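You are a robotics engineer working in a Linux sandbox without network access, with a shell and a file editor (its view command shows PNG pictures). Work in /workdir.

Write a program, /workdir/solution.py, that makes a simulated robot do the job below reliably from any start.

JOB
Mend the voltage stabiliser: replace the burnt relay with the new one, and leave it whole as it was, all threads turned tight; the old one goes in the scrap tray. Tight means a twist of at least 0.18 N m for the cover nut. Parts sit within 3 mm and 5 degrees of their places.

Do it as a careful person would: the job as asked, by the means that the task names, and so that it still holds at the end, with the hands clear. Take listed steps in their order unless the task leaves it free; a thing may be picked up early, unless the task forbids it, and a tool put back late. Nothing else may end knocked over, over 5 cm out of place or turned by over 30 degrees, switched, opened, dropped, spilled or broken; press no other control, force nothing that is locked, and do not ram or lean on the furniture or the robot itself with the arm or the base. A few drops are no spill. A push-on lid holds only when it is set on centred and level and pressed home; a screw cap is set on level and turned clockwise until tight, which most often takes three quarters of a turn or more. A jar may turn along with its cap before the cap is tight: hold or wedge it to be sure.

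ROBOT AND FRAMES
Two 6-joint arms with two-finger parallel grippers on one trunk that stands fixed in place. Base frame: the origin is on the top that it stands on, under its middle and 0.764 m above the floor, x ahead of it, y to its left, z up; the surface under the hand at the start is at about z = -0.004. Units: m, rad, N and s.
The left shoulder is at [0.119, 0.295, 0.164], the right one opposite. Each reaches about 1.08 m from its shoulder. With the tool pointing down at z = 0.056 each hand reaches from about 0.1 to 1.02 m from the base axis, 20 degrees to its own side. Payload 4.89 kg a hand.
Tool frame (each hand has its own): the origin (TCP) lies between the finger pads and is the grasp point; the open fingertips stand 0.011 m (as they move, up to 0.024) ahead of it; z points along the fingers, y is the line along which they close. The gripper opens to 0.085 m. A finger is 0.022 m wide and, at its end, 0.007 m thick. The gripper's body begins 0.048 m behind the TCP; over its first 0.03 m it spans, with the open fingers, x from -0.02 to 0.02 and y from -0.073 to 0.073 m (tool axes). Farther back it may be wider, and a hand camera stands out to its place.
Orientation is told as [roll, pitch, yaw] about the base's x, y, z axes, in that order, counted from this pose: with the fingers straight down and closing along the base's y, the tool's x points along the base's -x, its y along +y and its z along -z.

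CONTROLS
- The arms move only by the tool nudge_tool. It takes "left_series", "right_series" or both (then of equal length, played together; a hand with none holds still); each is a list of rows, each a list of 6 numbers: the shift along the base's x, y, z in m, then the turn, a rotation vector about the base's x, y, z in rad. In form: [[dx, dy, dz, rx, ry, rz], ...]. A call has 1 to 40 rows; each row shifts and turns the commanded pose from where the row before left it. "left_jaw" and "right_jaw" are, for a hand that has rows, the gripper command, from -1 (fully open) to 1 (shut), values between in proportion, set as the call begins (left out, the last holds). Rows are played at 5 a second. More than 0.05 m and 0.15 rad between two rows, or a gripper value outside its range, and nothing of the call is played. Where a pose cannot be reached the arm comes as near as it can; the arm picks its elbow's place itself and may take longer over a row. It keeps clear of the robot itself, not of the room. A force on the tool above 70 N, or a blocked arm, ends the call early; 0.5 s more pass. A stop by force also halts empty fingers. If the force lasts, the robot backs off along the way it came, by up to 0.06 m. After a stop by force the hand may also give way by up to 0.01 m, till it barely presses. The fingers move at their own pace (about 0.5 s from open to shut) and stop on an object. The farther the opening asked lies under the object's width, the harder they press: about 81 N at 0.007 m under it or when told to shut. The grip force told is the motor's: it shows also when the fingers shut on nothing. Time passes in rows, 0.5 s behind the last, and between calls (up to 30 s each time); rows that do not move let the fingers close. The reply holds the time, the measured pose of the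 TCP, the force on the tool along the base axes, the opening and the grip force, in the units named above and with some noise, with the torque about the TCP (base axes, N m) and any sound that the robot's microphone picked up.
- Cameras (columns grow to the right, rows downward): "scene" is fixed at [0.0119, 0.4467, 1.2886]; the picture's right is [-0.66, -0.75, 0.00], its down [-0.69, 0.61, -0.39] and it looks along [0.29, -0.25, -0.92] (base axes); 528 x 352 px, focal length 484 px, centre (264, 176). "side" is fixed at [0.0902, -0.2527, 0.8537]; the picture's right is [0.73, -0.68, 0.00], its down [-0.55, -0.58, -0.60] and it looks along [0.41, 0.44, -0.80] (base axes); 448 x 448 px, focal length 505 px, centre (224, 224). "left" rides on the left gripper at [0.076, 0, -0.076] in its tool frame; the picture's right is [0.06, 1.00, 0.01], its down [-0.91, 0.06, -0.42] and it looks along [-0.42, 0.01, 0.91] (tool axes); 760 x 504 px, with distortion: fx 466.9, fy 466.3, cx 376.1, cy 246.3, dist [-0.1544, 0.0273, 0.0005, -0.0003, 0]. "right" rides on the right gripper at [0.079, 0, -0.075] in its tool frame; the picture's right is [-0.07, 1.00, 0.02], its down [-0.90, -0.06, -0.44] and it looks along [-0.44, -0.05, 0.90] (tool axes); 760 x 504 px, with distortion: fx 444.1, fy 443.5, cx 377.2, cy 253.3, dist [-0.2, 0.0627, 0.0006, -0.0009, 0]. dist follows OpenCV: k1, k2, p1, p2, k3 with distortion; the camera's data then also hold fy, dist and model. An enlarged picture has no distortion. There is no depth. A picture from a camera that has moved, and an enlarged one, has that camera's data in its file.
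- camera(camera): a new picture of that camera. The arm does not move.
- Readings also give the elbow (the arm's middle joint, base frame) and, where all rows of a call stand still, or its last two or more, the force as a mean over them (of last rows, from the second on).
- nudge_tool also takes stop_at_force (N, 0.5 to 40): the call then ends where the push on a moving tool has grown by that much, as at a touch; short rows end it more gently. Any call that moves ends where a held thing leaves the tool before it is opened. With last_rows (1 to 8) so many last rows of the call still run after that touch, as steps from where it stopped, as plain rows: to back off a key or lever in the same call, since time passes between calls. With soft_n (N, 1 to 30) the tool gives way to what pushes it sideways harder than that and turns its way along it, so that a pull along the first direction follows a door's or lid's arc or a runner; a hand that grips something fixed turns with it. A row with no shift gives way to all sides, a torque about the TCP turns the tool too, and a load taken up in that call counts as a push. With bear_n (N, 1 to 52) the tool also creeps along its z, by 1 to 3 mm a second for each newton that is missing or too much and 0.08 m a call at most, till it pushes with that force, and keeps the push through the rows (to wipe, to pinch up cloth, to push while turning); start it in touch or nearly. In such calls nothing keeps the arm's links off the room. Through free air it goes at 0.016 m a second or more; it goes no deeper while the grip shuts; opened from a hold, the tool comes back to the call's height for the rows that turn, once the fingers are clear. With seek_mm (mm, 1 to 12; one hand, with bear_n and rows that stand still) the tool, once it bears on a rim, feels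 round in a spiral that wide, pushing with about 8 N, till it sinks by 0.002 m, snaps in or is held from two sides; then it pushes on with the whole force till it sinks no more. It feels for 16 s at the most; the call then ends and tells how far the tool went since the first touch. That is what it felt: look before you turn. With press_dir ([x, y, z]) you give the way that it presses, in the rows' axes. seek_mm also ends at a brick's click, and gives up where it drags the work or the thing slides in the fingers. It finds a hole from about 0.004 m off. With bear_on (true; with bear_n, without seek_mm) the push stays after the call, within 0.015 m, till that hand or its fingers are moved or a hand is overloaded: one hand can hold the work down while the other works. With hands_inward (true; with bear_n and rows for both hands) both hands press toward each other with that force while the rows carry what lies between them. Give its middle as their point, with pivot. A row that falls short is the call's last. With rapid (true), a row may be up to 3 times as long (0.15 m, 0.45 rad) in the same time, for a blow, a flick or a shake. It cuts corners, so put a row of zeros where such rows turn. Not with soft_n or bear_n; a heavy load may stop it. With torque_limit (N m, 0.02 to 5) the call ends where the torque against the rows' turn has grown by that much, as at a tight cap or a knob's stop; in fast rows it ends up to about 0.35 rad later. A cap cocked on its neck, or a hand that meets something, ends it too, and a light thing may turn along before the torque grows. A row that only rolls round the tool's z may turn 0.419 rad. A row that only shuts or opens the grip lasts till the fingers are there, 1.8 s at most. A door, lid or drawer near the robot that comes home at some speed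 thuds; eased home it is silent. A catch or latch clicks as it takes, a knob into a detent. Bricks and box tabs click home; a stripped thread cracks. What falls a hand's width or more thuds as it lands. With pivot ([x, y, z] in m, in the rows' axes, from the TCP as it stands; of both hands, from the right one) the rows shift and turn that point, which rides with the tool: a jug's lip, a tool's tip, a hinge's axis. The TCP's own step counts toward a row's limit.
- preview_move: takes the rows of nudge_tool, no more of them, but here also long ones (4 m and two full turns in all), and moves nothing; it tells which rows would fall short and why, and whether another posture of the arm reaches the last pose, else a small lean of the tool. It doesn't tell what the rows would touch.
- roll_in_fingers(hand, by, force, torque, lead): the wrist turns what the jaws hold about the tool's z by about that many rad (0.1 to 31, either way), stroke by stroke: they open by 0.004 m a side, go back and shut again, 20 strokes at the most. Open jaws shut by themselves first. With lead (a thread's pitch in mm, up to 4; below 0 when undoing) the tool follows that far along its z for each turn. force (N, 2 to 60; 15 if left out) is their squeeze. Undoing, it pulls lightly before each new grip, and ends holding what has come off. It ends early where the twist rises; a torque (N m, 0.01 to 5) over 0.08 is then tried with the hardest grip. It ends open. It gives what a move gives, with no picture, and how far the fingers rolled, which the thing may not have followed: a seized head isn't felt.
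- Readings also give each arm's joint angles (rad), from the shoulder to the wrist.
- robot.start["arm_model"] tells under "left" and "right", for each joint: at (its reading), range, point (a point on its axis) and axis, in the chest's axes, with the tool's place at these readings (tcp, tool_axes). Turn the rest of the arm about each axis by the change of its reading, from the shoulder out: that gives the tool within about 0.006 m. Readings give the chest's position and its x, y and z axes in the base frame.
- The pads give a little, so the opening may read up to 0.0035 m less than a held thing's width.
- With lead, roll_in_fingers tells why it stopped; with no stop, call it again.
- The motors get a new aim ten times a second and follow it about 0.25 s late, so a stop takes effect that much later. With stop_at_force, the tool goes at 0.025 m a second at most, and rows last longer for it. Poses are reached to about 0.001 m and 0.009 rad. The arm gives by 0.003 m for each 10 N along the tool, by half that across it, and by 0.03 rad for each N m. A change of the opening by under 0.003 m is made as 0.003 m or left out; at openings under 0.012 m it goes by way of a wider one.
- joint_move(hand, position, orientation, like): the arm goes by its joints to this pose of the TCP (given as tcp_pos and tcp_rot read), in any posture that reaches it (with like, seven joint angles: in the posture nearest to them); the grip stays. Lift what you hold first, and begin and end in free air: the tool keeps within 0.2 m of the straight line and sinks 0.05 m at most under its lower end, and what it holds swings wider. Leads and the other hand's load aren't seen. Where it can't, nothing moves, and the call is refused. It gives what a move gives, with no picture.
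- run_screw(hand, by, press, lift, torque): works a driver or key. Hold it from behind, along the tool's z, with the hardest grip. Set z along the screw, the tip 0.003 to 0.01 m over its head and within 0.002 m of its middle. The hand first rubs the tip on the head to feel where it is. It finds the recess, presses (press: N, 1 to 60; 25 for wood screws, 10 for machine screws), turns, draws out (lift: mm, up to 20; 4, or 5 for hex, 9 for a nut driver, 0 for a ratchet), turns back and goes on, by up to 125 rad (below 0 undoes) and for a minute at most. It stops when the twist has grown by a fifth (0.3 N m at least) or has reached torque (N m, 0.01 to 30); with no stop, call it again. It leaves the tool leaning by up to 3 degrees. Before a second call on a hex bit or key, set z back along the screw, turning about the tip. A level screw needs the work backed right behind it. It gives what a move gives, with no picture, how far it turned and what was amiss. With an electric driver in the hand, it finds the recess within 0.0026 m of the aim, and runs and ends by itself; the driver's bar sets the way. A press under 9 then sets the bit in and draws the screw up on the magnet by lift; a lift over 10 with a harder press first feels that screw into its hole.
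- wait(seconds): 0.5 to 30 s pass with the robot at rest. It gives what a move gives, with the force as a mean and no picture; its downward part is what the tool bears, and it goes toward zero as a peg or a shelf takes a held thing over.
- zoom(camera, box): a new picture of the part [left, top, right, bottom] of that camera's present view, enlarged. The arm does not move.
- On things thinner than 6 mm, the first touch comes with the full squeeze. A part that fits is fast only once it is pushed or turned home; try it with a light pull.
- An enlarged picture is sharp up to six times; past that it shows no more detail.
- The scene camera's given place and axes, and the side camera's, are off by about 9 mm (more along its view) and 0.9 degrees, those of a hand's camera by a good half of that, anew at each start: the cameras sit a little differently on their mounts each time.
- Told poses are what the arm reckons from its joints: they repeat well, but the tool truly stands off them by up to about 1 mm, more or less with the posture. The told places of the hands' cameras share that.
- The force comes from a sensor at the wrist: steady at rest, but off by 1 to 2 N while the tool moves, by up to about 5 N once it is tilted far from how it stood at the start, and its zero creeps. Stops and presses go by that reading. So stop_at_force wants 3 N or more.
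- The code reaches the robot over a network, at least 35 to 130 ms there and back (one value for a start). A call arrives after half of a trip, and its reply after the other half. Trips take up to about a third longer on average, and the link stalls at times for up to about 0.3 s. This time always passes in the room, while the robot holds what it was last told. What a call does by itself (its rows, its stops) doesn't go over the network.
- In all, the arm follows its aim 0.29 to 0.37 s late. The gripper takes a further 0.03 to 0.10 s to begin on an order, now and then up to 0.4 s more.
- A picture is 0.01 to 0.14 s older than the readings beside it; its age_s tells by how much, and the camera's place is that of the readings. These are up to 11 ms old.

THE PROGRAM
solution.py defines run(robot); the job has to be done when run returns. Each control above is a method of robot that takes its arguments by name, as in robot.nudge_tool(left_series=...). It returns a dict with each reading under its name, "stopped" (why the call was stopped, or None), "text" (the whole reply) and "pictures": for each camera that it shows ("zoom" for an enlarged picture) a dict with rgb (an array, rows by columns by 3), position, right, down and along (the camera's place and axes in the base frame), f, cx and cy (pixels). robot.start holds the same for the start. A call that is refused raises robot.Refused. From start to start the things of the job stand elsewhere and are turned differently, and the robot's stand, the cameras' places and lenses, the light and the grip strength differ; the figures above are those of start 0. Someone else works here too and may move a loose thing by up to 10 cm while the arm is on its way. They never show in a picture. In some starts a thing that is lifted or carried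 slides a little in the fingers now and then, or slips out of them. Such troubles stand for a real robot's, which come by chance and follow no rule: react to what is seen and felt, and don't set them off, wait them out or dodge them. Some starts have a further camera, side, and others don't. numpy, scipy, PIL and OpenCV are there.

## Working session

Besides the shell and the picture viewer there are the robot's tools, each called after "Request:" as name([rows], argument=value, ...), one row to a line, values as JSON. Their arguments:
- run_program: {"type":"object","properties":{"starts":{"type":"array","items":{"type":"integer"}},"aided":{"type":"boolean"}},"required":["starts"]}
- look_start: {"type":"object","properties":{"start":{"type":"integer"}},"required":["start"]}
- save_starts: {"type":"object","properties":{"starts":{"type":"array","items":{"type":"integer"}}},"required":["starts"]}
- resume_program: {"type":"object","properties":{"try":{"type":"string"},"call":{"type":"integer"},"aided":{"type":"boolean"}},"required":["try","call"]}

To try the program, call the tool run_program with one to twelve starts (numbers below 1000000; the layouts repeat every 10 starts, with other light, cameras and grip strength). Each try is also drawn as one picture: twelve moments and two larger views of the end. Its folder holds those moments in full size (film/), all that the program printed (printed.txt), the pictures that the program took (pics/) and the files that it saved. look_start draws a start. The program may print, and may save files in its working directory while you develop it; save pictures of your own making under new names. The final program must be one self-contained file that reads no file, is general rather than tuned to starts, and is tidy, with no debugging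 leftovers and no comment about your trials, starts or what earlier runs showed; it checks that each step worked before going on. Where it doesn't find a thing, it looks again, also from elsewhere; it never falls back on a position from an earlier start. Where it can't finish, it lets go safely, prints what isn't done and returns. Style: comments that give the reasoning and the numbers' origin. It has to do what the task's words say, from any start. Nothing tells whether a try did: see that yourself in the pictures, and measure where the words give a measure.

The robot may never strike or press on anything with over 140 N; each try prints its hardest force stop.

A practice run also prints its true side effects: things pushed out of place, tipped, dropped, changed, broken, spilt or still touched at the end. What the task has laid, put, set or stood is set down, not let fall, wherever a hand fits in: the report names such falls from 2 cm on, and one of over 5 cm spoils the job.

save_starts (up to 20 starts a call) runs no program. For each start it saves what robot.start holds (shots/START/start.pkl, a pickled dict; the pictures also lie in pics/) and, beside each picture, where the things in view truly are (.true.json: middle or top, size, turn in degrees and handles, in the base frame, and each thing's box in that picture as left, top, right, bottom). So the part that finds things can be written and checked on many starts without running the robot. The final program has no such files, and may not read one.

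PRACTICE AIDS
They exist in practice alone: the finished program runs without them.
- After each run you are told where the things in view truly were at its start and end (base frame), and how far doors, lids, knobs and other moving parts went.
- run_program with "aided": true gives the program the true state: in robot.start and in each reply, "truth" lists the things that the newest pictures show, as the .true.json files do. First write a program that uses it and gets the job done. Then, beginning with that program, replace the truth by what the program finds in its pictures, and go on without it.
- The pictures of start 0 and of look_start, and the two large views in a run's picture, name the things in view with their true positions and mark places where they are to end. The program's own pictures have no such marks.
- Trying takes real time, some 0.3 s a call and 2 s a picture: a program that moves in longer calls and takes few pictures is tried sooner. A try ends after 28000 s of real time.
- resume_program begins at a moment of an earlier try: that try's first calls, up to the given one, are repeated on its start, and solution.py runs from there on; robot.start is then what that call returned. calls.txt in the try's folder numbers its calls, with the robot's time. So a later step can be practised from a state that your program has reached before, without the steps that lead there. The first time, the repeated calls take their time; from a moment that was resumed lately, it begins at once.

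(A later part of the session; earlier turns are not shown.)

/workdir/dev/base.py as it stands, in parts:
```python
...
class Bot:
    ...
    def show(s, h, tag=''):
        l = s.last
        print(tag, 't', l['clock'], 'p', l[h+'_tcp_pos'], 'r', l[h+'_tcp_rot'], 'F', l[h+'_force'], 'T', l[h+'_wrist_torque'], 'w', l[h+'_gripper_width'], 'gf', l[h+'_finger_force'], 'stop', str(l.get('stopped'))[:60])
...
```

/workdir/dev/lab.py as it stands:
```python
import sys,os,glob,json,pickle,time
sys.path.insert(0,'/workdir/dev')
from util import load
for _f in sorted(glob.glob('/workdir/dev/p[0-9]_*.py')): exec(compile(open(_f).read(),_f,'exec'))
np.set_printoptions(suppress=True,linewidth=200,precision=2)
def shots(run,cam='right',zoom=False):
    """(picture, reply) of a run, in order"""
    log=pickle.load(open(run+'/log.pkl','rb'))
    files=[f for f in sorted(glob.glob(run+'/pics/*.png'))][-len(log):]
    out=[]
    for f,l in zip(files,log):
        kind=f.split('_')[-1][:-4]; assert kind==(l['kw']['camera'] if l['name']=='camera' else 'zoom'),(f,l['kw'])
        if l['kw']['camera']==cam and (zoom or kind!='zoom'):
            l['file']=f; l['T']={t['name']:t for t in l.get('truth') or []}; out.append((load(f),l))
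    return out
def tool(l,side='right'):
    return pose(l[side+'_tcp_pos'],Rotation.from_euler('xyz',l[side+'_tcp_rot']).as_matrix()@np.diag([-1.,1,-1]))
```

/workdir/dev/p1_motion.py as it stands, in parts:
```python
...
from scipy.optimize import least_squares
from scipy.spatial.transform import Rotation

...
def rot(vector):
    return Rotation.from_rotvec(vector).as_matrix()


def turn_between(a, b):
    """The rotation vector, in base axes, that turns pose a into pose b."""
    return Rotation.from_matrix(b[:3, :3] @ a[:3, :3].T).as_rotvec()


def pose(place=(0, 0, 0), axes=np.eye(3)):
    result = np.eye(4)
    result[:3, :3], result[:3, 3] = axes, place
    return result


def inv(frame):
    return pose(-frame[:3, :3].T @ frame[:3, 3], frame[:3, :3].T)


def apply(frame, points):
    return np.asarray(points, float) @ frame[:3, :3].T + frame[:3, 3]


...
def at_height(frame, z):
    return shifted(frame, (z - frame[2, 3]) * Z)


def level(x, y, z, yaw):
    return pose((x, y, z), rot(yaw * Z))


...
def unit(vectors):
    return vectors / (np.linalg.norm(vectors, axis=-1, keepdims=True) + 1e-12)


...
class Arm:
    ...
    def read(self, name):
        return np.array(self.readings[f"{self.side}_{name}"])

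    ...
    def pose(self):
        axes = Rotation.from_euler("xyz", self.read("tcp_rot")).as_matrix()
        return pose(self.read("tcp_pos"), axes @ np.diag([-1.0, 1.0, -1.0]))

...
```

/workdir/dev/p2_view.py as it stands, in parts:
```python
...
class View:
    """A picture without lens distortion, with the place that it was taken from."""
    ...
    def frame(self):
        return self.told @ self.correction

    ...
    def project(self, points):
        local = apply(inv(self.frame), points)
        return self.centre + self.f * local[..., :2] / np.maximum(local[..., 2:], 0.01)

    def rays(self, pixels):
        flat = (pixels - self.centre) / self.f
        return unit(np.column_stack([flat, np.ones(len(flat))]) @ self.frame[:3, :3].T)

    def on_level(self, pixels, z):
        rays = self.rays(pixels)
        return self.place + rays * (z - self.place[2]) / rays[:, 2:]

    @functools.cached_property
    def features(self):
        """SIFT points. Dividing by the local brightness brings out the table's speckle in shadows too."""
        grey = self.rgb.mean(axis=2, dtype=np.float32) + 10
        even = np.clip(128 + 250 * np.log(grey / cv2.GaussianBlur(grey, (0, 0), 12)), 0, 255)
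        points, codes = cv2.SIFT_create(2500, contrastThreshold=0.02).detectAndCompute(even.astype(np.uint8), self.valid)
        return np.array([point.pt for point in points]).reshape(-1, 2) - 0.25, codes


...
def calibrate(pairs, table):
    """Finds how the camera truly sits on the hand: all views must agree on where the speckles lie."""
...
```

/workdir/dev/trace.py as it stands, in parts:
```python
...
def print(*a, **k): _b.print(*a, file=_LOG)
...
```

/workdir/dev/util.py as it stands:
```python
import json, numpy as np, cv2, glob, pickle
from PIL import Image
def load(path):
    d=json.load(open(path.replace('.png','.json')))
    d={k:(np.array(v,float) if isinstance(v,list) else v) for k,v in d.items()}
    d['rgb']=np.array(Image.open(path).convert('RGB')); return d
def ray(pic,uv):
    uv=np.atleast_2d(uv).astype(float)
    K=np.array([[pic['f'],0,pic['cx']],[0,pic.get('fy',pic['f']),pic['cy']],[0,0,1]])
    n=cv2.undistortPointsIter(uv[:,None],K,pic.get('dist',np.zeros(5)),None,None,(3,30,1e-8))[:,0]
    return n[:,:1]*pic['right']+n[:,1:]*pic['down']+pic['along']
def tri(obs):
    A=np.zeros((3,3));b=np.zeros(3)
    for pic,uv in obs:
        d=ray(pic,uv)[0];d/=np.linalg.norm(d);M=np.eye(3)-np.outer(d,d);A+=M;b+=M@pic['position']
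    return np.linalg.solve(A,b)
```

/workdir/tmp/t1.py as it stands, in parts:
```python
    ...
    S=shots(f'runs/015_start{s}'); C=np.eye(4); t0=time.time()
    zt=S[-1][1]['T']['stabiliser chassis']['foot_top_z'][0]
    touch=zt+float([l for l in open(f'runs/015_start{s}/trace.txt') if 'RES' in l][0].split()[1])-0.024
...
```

View /workdir/tmp/m.png

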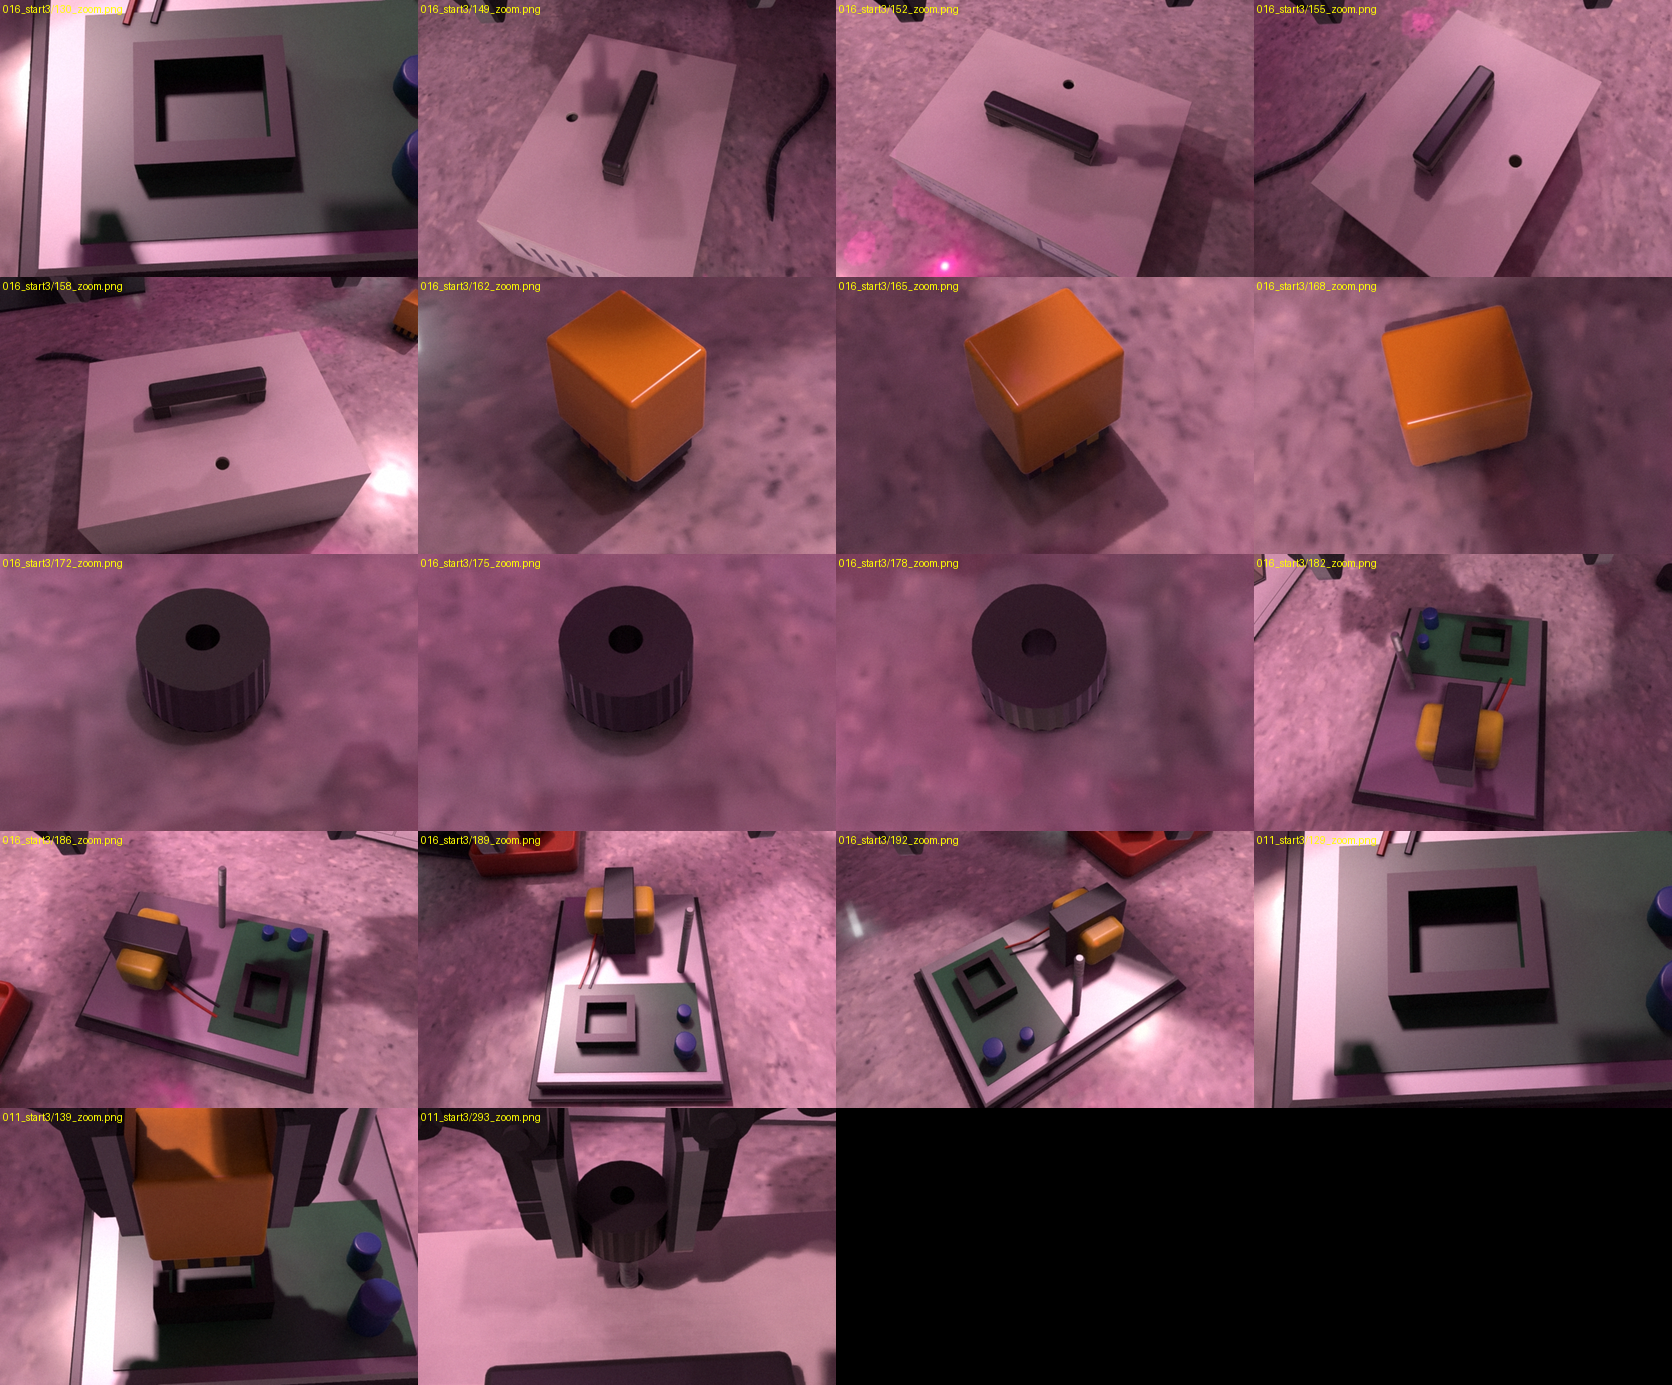

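```bash
cd /workdir && cat > dev/p3_model.py <<'E'


# ------------------------------------------------------------------ shapes

# How a part stands out from what lies round it: weights for the relative steps in red, green, blue.
DARK, WARM, PLAIN = (-0.8, -0.8, -0.8), (2.0, 0.0, -2.0), (0.0, 0.0, 0.0)


def box(xs, ys, zs, radius=0.0):
    """The corners of a box; rounded edges become chamfers that touch the rounding."""
    corners = np.array(list(itertools.product(xs, ys, zs)), float)
    inward = 0.586 * radius * np.sign(corners.mean(axis=0) - corners)
    return np.concatenate([corners + inward * (1 - axis) for axis in np.eye(3)])


def disc(x, y, radius, zs, sides=12):
    angles = np.linspace(0, 2 * np.pi, sides, endpoint=False)
    reach = radius / np.cos(np.pi / sides)
    return np.array([(x + reach * np.cos(a), y + reach * np.sin(a), z) for a in angles for z in zs])


class Shape:
    """Convex parts, given as (corners in mm, colour). The first part is the one that catches the eye."""

    def __init__(self, spacing, *parts):
        faces, samples = [], []
        for corners, colour in parts:
            hull = ConvexHull(corners / 1000)
            faces.append(np.unique(hull.equations.round(7), axis=0))
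            normals = hull.equations[:, :3]
            for i, neighbours in enumerate(hull.neighbors):
                for k, j in enumerate(neighbours):
                    if i < j and normals[i] @ normals[j] < 0.999:
                        a, b = hull.points[np.delete(hull.simplices[i], k)]
                        count = int(np.linalg.norm(b - a) * 1000 / spacing + 0.7)
                        samples += [(a + (b - a) * (n + 0.5) / count, normals[i], normals[j], colour)
                                    for n in range(count)]
        self.faces = np.concatenate(faces)
        self.first_faces = np.cumsum([0] + [len(part) for part in faces[:-1]])
        self.samples = np.array(samples)  # along the edges: place, the two faces' normals, colour
        self.corners = np.concatenate([corners for corners, _ in parts]) / 1000
        self.mark = parts[0][0].mean(axis=0) / 1000
        self.mark_width = np.sort(np.ptp(parts[0][0], axis=0))[1] / 1000
        self.colour = parts[0][1]

    def heights(self, points):
        return points @ self.faces[:, :3].T + self.faces[:, 3]

    def distance(self, points):
        """Never more than the true distance to the nearest part; negative inside."""
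        return np.maximum.reduceat(self.heights(points), self.first_faces, axis=1).min(axis=1)

    def hides(self, points, eye):
        """Clips each line of sight against each part, shrunk a little so that it spares its own edges."""
        start, end = self.heights(points) + 0.0002, self.heights(eye) + 0.0002
        crossing = start / (start - end + 1e-12)
        enter = np.where(start > 0, np.where(start > end, crossing, 2), 0)
        leave = np.where((start <= 0) & (end > 0), crossing, 1)
        return (np.maximum.reduceat(enter, self.first_faces, axis=1)
                < np.minimum.reduceat(leave, self.first_faces, axis=1)).any(axis=1)


# The parts, in mm, as triangulated from enlarged pictures; all of them scale with the box.
# Box axes: x toward the relay, y toward the stud, z up from the table (the cover's: from its rim).
CHASSIS_PARTS = [
    (box((-62, -30), (-34, 18), (30, 58), 5), WARM),  # coil
    (box((-72, -19), (-19, 3), (20, 67), 1), PLAIN),  # core
    (box((-89, 89), (-66.5, 66.5), (3, 6.5)), PLAIN),  # rim
    (box((-83, 83), (-61, 61), (6.5, 20)), PLAIN),  # plate
    (box((12, 76), (-42, 54), (20, 21.5)), PLAIN),  # circuit board
    (box((28, 59.4), (-33.5, 3.5), (21.5, 32)), PLAIN),  # socket
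    (box((33.7, 53.7), (-28, -2), (32, 32.05)), PLAIN),  # its mouth
    (disc(0, 40.5, 3, (20, 92)), PLAIN),  # stud
    (disc(62, 42, 6.5, (21.5, 40)), PLAIN),  # capacitors
    (disc(38, 42, 4.5, (21.5, 36)), PLAIN)]
COVER_PARTS = [
    (box((-40, 40), (-12.7, 0.7), (88, 98.5), 2), DARK),  # handle
    (box((-40, -30), (-12, 0), (73.5, 88)), DARK),
    (box((30, 40), (-12, 0), (73.5, 88)), DARK),
    (box((-86, 86), (-64, 64), (0, 73.5)), PLAIN),
    (disc(0, 40.5, 4.2, (73.5, 73.55)), DARK)]  # hole for the stud
NUT_PARTS = [(disc(0, 0, 12.6, (0, 16), 24), DARK), (disc(0, 0, 3.2, (16, 16.05)), PLAIN),
             (disc(0, 0, 3.2, (-0.05, 0)), PLAIN)]
RELAY_BODY, RELAY_PLUG = box((-13.5, 13.5), (-16.5, 16.5), (11, 43.5), 1.5), box((-9.5, 9.5), (-12.5, 12.5), (0, 11))


class Thing:
    """A shape somewhere in the room."""

    def __init__(self, name, shape, frame=None, scale=1.0):
        self.name, self.shape, self.frame, self.scale = name, shape, frame, scale

    def at(self, frame, scale=None):
        return Thing(self.name, self.shape, frame, scale or self.scale)

    def world(self, points):
        return apply(self.frame, np.asarray(points) * self.scale)

    def local(self, points):
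        return apply(inv(self.frame), points) / self.scale

    @property
    def mark(self):
        return self.world(self.shape.mark)

    @property
    def corners(self):
        return self.world(self.shape.corners)

    def distance(self, points):
        return self.shape.distance(self.local(points)) * self.scale
E
cat > dev/p4_fit.py <<'E'


# ----------------------------------------------- fitting shapes to pictures

def lookup(image, pixels):
    pixels = pixels.astype(np.float32)
    return cv2.remap(image, pixels[..., 0], pixels[..., 1], cv2.INTER_LINEAR, borderMode=cv2.BORDER_REPLICATE)


def drawn_edges(view, samples, frames, scale):
    """For each of many poses: the samples' pixels, outward directions, colours, and which of them show."""
    seen_from = (inv(view.frame) @ frames).astype(np.float32)
    axes, origins = seen_from[:, :3, :3].transpose(0, 2, 1), seen_from[:, None, :3, 3]
    places, first, second, colours = samples.astype(np.float32).transpose(1, 0, 2)
    points = places * np.float32(scale) @ axes + origins
    eyes = -(origins @ seen_from[:, :3, :3])[:, 0] / np.float32(scale)
    first_faces, second_faces = [eyes @ normal.T > np.sum(normal * places, axis=1) for normal in (first, second)]
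    outline = first_faces != second_faces
    crease = first_faces & second_faces & (np.sum(first * second, axis=1) < 0.5)
    outward = unit(np.cross(points, np.cross(first, second) @ axes)[..., :2])
    pixels = view.centre + view.f * points[..., :2] / np.maximum(points[..., 2:], 0.01)
    shows = (outline | crease) & (lookup(view.valid, pixels) > 0)
    return pixels, np.where(first_faces[..., None], outward, -outward), colours * outline[..., None], shows


def edge_strength(steps, colours):
    """Near 1 for a clear edge. Where the part's colour is known the step must go the right way."""
    return np.where(colours.any(axis=-1), np.sum(steps * colours, axis=-1), 2.5 * np.linalg.norm(steps, axis=-1))


def edges_found(view, thing, others, reach):
    """Looks across each visible edge, by reach metres both ways, for where it lies in the picture."""
    pixels, outward, colours, shows = (a[0] for a in drawn_edges(view, thing.shape.samples, thing.frame[None], thing.scale))
    points = thing.world(thing.shape.samples[:, 0])
    for other in [thing, *others]:
        shows[shows] = ~other.shape.hides(other.local(points[shows]), other.local(view.place))
    points, pixels, outward, colours = points[shows], pixels[shows], outward[shows], colours[shows]
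    if len(points) < 4:
        return None
    pixel_size = np.linalg.norm(points - view.place, axis=1).mean() / view.f
    span = max(reach / pixel_size, 2.0)
    stride = max(0.5, span / 12)
    across = np.arange(-span - 2 * stride, span + 2.01 * stride, stride)
    lines = pixels[:, None] + across[:, None] * outward[:, None]
    along = outward[:, None, ::-1] * (1, -1)
    image = view.blurred(0)
    profiles = sum(lookup(image, lines + shift * along) for shift in (-2, 0, 2)) / 3  # evens out the grain
    steps = (profiles[:, :-4] - profiles[:, 4:]) / profiles.mean(axis=1, keepdims=True)
    strength, across = edge_strength(steps, colours[:, None]), across[3:-3]
    before, middle, after = strength[:, :-2], strength[:, 1:-1], strength[:, 2:]
    merit = np.tanh(np.maximum(2 * middle, 0)) * (middle >= np.maximum(before, after))
    best = np.arange(len(points)), np.argmax(merit * (1 - 0.6 * (across / span) ** 2), axis=1)
    bend = np.minimum(before[best] - 2 * middle[best] + after[best], -1e-6)
    offsets = across[best[1]] + stride * np.clip((before[best] - after[best]) / (2 * bend), -0.5, 0.5)
    # The edge must lie in the plane through the camera and the line that was found.
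    found = pixels + offsets[:, None] * outward
    normals = unit(np.cross(view.rays(found), view.rays(found + along[:, 0])))
    misses = np.sum((points - view.place) * normals, axis=1)
    return points, normals, misses, merit[best], np.full(len(points), pixel_size)


# The ways in which a fit may move a thing: rows of shift, turn (base axes) and growth.
FREE, LEVEL, SLIDING, GROWING = (np.eye(7)[rows] for rows in ([0, 1, 2, 3, 4, 5], [0, 1, 2, 5], [0, 1, 5], [0, 1, 5, 6]))


def fit(thing, views, freedom, others=(), reaches=(0.004, 0.003, 0.002, 0.001, 0.001)):
    """Pulls the shape onto the pictures' edges. Returns it with the share of its edges that are really there."""
    share = 0.0
    for reach in reaches:
        found = [edges for view in views if (edges := edges_found(view, thing, others, reach))]
        if not found:
            return thing, 0.0
        points, normals, misses, merit, pixel_size = (np.concatenate(column) for column in zip(*found))
        share = np.mean(merit * (np.abs(misses) < np.maximum(pixel_size, 0.0005)))
        levers = points - thing.frame[:3, 3]
        effect = np.column_stack([normals, np.cross(levers, normals), np.sum(levers * normals, axis=1)]) @ freedom.T
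        size = np.linalg.norm(levers, axis=1).mean()
        damping = np.diag(0.05 * freedom ** 2 @ np.r_[np.ones(3), np.full(4, size ** 2)])
        change = np.zeros(len(freedom))
        for width in np.linspace(0.6, 0.2, 5) * reach:
            weights = merit ** 2 / (1 + ((misses + effect @ change) / np.maximum(width, pixel_size / 2)) ** 2)
            change = -np.linalg.solve((effect.T * weights) @ effect + damping, (effect.T * weights) @ misses)
        change = change @ freedom
        thing = thing.at(pose(thing.frame[:3, 3] + change[:3], rot(change[3:6]) @ thing.frame[:3, :3]),
                         thing.scale * np.exp(np.clip(change[6], -0.05, 0.05)))
    return thing, share
E
python3 - <<'E'
s=open('/workdir/dev/p2_view.py').read()
s=s.replace('''    @functools.cached_property
    def features''','''    def blurred(self, halvings):
        """The picture at 1 / 2 ** halvings of its size. The offset keeps the grain in black parts from counting."""
        if halvings not in self.layers:
            self.layers[halvings] = (cv2.pyrDown(self.blurred(halvings - 1)) if halvings else
                                     cv2.GaussianBlur(self.rgb.astype(np.float32) + 12, (0, 0), 0.6))
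        return self.layers[halvings]

    @functools.cached_property
    def features''')
open('/workdir/dev/p2_view.py','w').write(s)
s=open('/workdir/dev/p1_motion.py').read()
s=s.replace("from scipy.spatial.transform","from scipy.spatial import ConvexHull\nfrom scipy.spatial.transform")
open('/workdir/dev/p1_motion.py','w').write(s)
E
cat >> dev/lab.py <<'E'
def truth_frame(t):
    return level(*t['centre'][:2],t['foot_top_z'][0],np.radians(t['yaw']))
def overlay(view,things,k=1,crop=None,size=None,gain=1.0):
    im=cv2.resize(view.rgb,None,fx=k,fy=k,interpolation=cv2.INTER_CUBIC); im=np.clip(im*gain,0,255).astype(np.uint8)
    cs,_=cv2.findContours(cv2.resize(view.valid,None,fx=k,fy=k),cv2.RETR_LIST,cv2.CHAIN_APPROX_NONE); cv2.drawContours(im,cs,-1,(0,120,255),1)
    for t in things:
        px,o,c,sh=(a[0] for a in drawn_edges(view,t.shape.samples,t.frame[None],t.scale)); P=t.world(t.shape.samples[:,0])
        for u in things: sh&=~u.shape.hides(u.local(P),u.local(view.place))
        for p in px[sh]: cv2.circle(im,tuple(int(round(x)) for x in (p+0.5)*k-0.5),1,(0,255,0),-1)
    if crop is not None:
        p=view.project(crop.corners)*k; c=(p.min(0)+p.max(0))/2; h=np.ptp(p,axis=0).max()*0.7
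        im=cv2.warpAffine(im,np.array([[1,0,h-c[0]],[0,1,h-c[1]]])*size/2/h,(size,size),flags=cv2.INTER_AREA)
    return im
def grid(ims,cols,out='/workdir/tmp/m.png',scale=1):
    h=max(i.shape[0] for i in ims); w=max(i.shape[1] for i in ims); W=np.zeros((h*-(-len(ims)//cols),w*cols,3),np.uint8)
    for k,i in enumerate(ims): W[k//cols*h:k//cols*h+i.shape[0],k%cols*w:k%cols*w+i.shape[1]]=i
    cv2.imwrite(out,cv2.resize(W,None,fx=scale,fy=scale,interpolation=cv2.INTER_AREA)[...,::-1])
def measure(parts,frame,scale,views,spacing=1.5,reaches=(0.004,0.003,0.002,0.0015,0.001,0.0007),only=None):
    """fit each part's bounds"""
    parts=[(c.copy(),col) for c,col in parts]
    for reach in reaches:
        whole=Thing('w',Shape(50,*parts),frame,scale)
        for i,(c,col) in enumerate(parts):
            if only and i not in only: continue
            t=Thing('p',Shape(spacing,(c,col)),frame,scale)
            f=[e for v in views if (e:=edges_found(v,t,[whole],reach))]
            if not f: continue
            P,N,m,w,ps=(np.concatenate(x) for x in zip(*f)); lo,hi=c.min(0),c.max(0); fr=(t.local(P)*1000-lo)/(hi-lo); n=N@frame[:3,:3]
            thin=hi[2]-lo[2]<0.2
            if thin: fr[:,2]=0.5
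            J=np.c_[n*(1-fr),n*fr]; d=np.zeros(6)
            for wd in np.linspace(.6,.2,5)*reach:
                W=w**2/(1+((m+J@d)/wd)**2); d=-np.linalg.solve((J.T*W)@J+0.3*np.eye(6),(J.T*W)@m)
            d=d*1000/scale; parts[i]=(lo+d[:3]+(c-lo)/(hi-lo)*(hi+d[3:]-lo-d[:3]),col)
    return parts
def bounds(parts):
    for c,_ in parts: print('  ',np.c_[c.min(0),c.max(0)].round(1).ravel(),'mid',((c.min(0)+c.max(0))/2).round(2)[:2])
E
cat > tmp/t2.py <<'E'
exec(open('/workdir/dev/lab.py').read())
S=shots('runs/016_start3',zoom=True); C=np.eye(4); W=[View(p,C) for p,l in S]
g,m,n=calibrate(list(itertools.combinations(W[1:7],2)),0); print(g*1000,np.median(abs(m)),sum(n)); zt=g[6]; np.save('tmp/C3.npy',C)
T={}
for p,l in S: T.update(l['T'])
N=W[7::2]; Zm=W[8::2]; s=0.174/0.178; ims=[]
for name,parts,sl,sp in (('stabiliser cover',COVER_PARTS,slice(0,4),3),('new relay',[(RELAY_BODY,WARM),(RELAY_PLUG,DARK)],slice(4,7),2),('cover nut',NUT_PARTS,slice(7,10),2),('stabiliser chassis',CHASSIS_PARTS,slice(10,14),3)):
    t0=Thing(name,Shape(sp,*parts),at_height(truth_frame(T[name]),zt),s)
    for V in (N[sl],Zm[sl]):
        t,q=fit(t0,V,SLIDING); print(name,(t.frame[:3,3]-t0.frame[:3,3])*1000,np.degrees(turn_between(t0.frame,t.frame)),q)
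    P=measure(parts,t.frame,s,Zm[sl]); bounds(P); t.shape=Shape(sp,*P)
    ims+=[overlay(v,[t],gain=1.3) for v in Zm[sl]][-(4 if 'chas' in name else 1):]
grid([ims[0]]+ims[3:]+[ims[1]],2)
E
python3 tmp/t2.py
```

```text
[  0.    -3.19 -12.2    0.25   2.13  -9.17  -3.94] 0.00020747677989573637 1354
stabiliser cover [1.17 0.7  0.  ] [ 0.    0.   -0.27] 0.5483111
stabiliser cover [1.38 0.77 0.  ] [ 0.    0.   -0.28] 0.5055481
   [-37.6  38.5 -12.5   0.4  86.1  98.3] mid [ 0.47 -6.05]
   [-37.7 -27.5 -12.8   0.1  73.4  86. ] mid [-32.61  -6.34]
   [ 27.7  38.8 -12.6  -0.5  73.4  86.4] mid [33.24 -6.56]
   [-85.2  85.8 -63.6  63.3   0.3  73.7] mid [ 0.31 -0.18]
   [-4.2  4.3 35.9 44.5 73.8 73.9] mid [ 0.06 40.17]
new relay [-0.06  0.56  0.  ] [ 0.    0.   -1.33] 0.43130755
new relay [0.41 0.74 0.  ] [ 0.    0.   -0.64] 0.4574655
   [-12.9  13.4 -16.1  16.2  11.7  43.4] mid [0.27 0.05]
   [ -8.9  10.5 -13.4  14.7  -2.4  11. ] mid [0.78 0.61]
cover nut [ 0.55 -0.26  0.  ] [0.   0.   1.03] 0.5860916
cover nut [ 0.16 -0.31  0.  ] [ 0.    0.   -0.44] 0.66254026
   [-12.8  12.5 -12.5  12.6   4.2  16.7] mid [-0.14  0.08]
   [-3.7  2.7 -3.   3.4 17.  17. ] mid [-0.53  0.21]
   [-3.3  3.3 -3.3  3.3 -0.   0. ] mid [0. 0.]
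stabiliser chassis [0.98 0.26 0.  ] [ 0.    0.   -0.45] 0.40504456
stabiliser chassis [1.   0.41 0.  ] [ 0.    0.   -0.49] 0.42122188
   [-57.6 -26.6 -32.3  20.1  29.3  56.5] mid [-42.11  -6.11]
   [-69.  -15.2 -17.8   5.4  19.5  65.7] mid [-42.1   -6.19]
   [-88.4  89.  -66.6  66.6   4.5   5.9] mid [ 0.32 -0.04]
   [-81.7  82.5 -60.   59.7   5.3  17.6] mid [ 0.4  -0.15]
   [ 11.7  75.7 -43.   53.   19.6  19.9] mid [43.71  4.96]
   [ 27.4  60.3 -33.8   4.8  20.9  32.7] mid [ 43.84 -14.52]
   [ 32.9  54.8 -28.4  -0.7  32.7  32.8] mid [ 43.85 -14.54]
   [-2.6  3.  37.5 43.1 19.9 90.9] mid [ 0.22 40.27]
   [55.8 69.  32.8 48.1 22.8 35.4] mid [62.41 40.48]
   [35.7 43.1 34.4 47.8 30.  35.2] mid [39.37 41.09]
```

View /workdir/tmp/m.png

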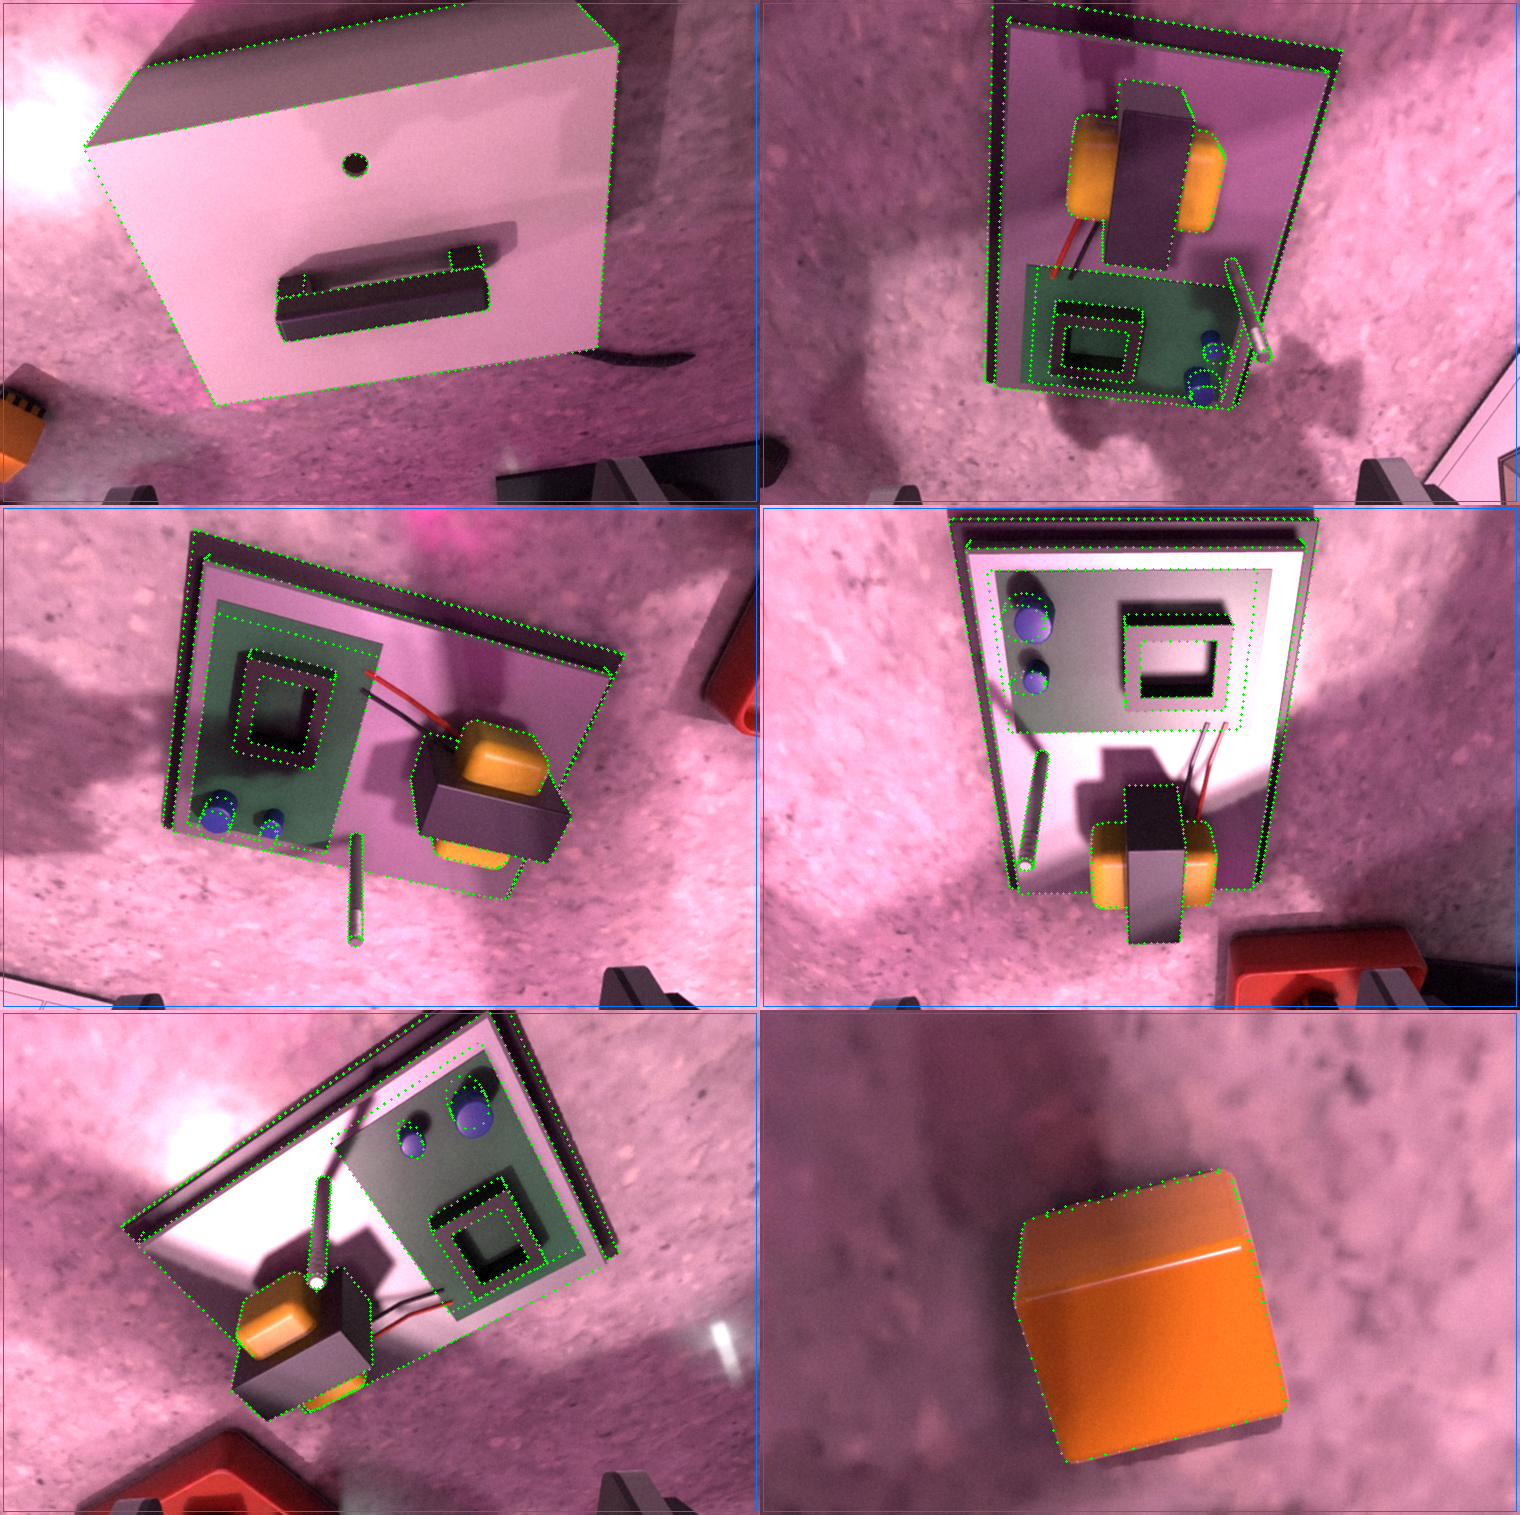

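```bash
cd /workdir && python3 - <<'E'
s=open('/workdir/dev/p3_model.py').read()
a=s.index('CHASSIS_PARTS = ['); b=s.index('class Thing')
s=s[:a]+'''CHASSIS_PARTS = [
    (box((-57.8, -26.8), (-32.3, 20.1), (29, 56.5), 5), WARM),  # coil
    (box((-69.2, -15.4), (-17.7, 5.5), (19, 65.7)), PLAIN),  # core
    (box((-88.7, 88.7), (-66.6, 66.6), (3, 6.2)), PLAIN),  # rim
    (box((-82.1, 82.1), (-60, 60), (6.2, 18)), PLAIN),  # step that the cover fits round
    (box((-80, 80), (-58, 58), (18, 18.6)), PLAIN),  # plate
    (box((11.5, 75.5), (-50, 50), (18.6, 20)), PLAIN),  # circuit board
    (box((27.1, 60.1), (-33.8, 4.8), (20, 32.7)), PLAIN),  # socket
    (box((32.6, 54.6), (-28.4, -0.6), (32.7, 32.75)), PLAIN),  # its mouth
    (disc(0, 40.3, 2.9, (18.6, 91.5)), PLAIN),  # stud
    (disc(61, 37.5, 6.5, (20, 42)), PLAIN),  # capacitors
    (disc(38, 37.5, 4.5, (20, 35)), PLAIN)]
COVER_PARTS = [
    (box((-38.1, 38.1), (-12.5, 0.5), (86, 98.3), 2), DARK),  # handle
    (box((-38, -27.6), (-12.4, 0.4), (73.6, 86)), DARK),
    (box((27.6, 38), (-12.4, 0.4), (73.6, 86)), DARK),
    (box((-85.6, 85.6), (-63.5, 63.5), (0, 73.6)), PLAIN),
    (disc(0, 40.3, 4.25, (73.6, 73.65)), DARK)]  # hole for the stud
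NUT_PARTS = [(disc(0, 0, 12.55, (0, 16.4), 24), DARK), (disc(0, 0, 3.2, (16.4, 16.45)), PLAIN),
             (disc(0, 0, 3.2, (-0.05, 0)), PLAIN)]
RELAY_BODY, RELAY_PLUG = box((-13.4, 13.4), (-16.4, 16.4), (11.5, 43.5), 1.5), box((-10.2, 10.2), (-13.2, 13.2), (0, 11.5))


'''+s[b:]
open('/workdir/dev/p3_model.py','w').write(s)
s=open('tmp/t2.py').read()
s=s.replace("P=measure(parts,t.frame,s,Zm[sl])","P=measure(parts,t.frame,s,Zm[sl],reaches=(0.0015,0.001,0.001,0.0007))").replace("grid([ims[0]]+ims[3:]+[ims[1]],2)","grid([overlay(Zm[12],[t],2)[0:500,340:1160],overlay(Zm[11],[t],2,gain=1.8)[30:730,300:1000]],2)")
open('tmp/t2.py','w').write(s)
E
python3 tmp/t2.py
```

```text
[  0.    -3.19 -12.2    0.25   2.13  -9.17  -3.94] 0.00020747677989573637 1354
stabiliser cover [1.25 0.39 0.  ] [ 0.    0.   -0.12] 0.80333835
stabiliser cover [1.22 0.43 0.  ] [ 0.   0.  -0.1] 0.82171327
   [-37.9  38.2 -12.3   0.5  86.2  98.1] mid [ 0.14 -5.88]
   [-38.1 -27.9 -12.4   0.5  73.9  86.1] mid [-32.96  -5.97]
   [ 27.3  38.4 -12.4  -0.1  73.6  85.5] mid [32.87 -6.27]
   [-85.5  85.4 -63.5  63.5   0.3  73.8] mid [-0.01  0.  ]
   [-4.4  4.2 36.1 44.7 73.8 73.9] mid [-0.08 40.37]
new relay [0.17 0.67 0.  ] [ 0.    0.   -0.92] 0.48250127
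new relay [0.49 0.66 0.  ] [ 0.    0.   -0.74] 0.61973983
   [-13.   13.3 -16.1  16.1  11.7  43.4] mid [0.16 0.03]
   [ -9.5   9.2 -12.9  14.3  -0.6  11.5] mid [-0.11  0.73]
cover nut [ 0.63 -0.33  0.  ] [0.   0.   7.25] 0.62068814
cover nut [ 0.25 -0.39  0.  ] [0.  0.  2.3] 0.6879953
   [-12.8  12.6 -12.4  12.6   1.4  16.7] mid [-0.1   0.09]
   [-3.6  2.8 -3.1  3.4 17.  17. ] mid [-0.42  0.17]
   [-3.3  3.3 -3.3  3.3 -0.   0. ] mid [0. 0.]
stabiliser chassis [0.97 0.16 0.  ] [ 0.   0.  -0.4] 0.6623811
stabiliser chassis [0.99 0.11 0.  ] [ 0.   0.  -0.4] 0.6843666
   [-57.9 -26.9 -32.2  20.2  29.3  56.5] mid [-42.42  -5.99]
   [-69.1 -15.7 -17.2   5.2  19.6  65.6] mid [-42.41  -6.03]
   [-88.7  88.7 -66.7  66.7   5.3   5.7] mid [0.01 0.  ]
   [-82.   82.2 -60.   59.7   7.3  17.5] mid [ 0.11 -0.19]
   [-80.5  80.8 -58.6  58.2  19.6  19.6] mid [ 0.12 -0.19]
   [ 11.5  75.4 -48.4  50.2  19.6  20.3] mid [43.47  0.87]
   [ 27.1  60.  -33.8   4.8  20.9  32.7] mid [ 43.52 -14.52]
   [ 32.5  54.5 -28.4  -0.7  32.7  32.8] mid [ 43.53 -14.55]
   [-2.8  2.8 37.6 43.1 19.9 91. ] mid [-0.02 40.34]
   [55.2 67.8 30.1 43.5 20.8 41.1] mid [61.5  36.83]
   [33.8 42.9 33.9 43.2 20.8 31.8] mid [38.39 38.56]
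```

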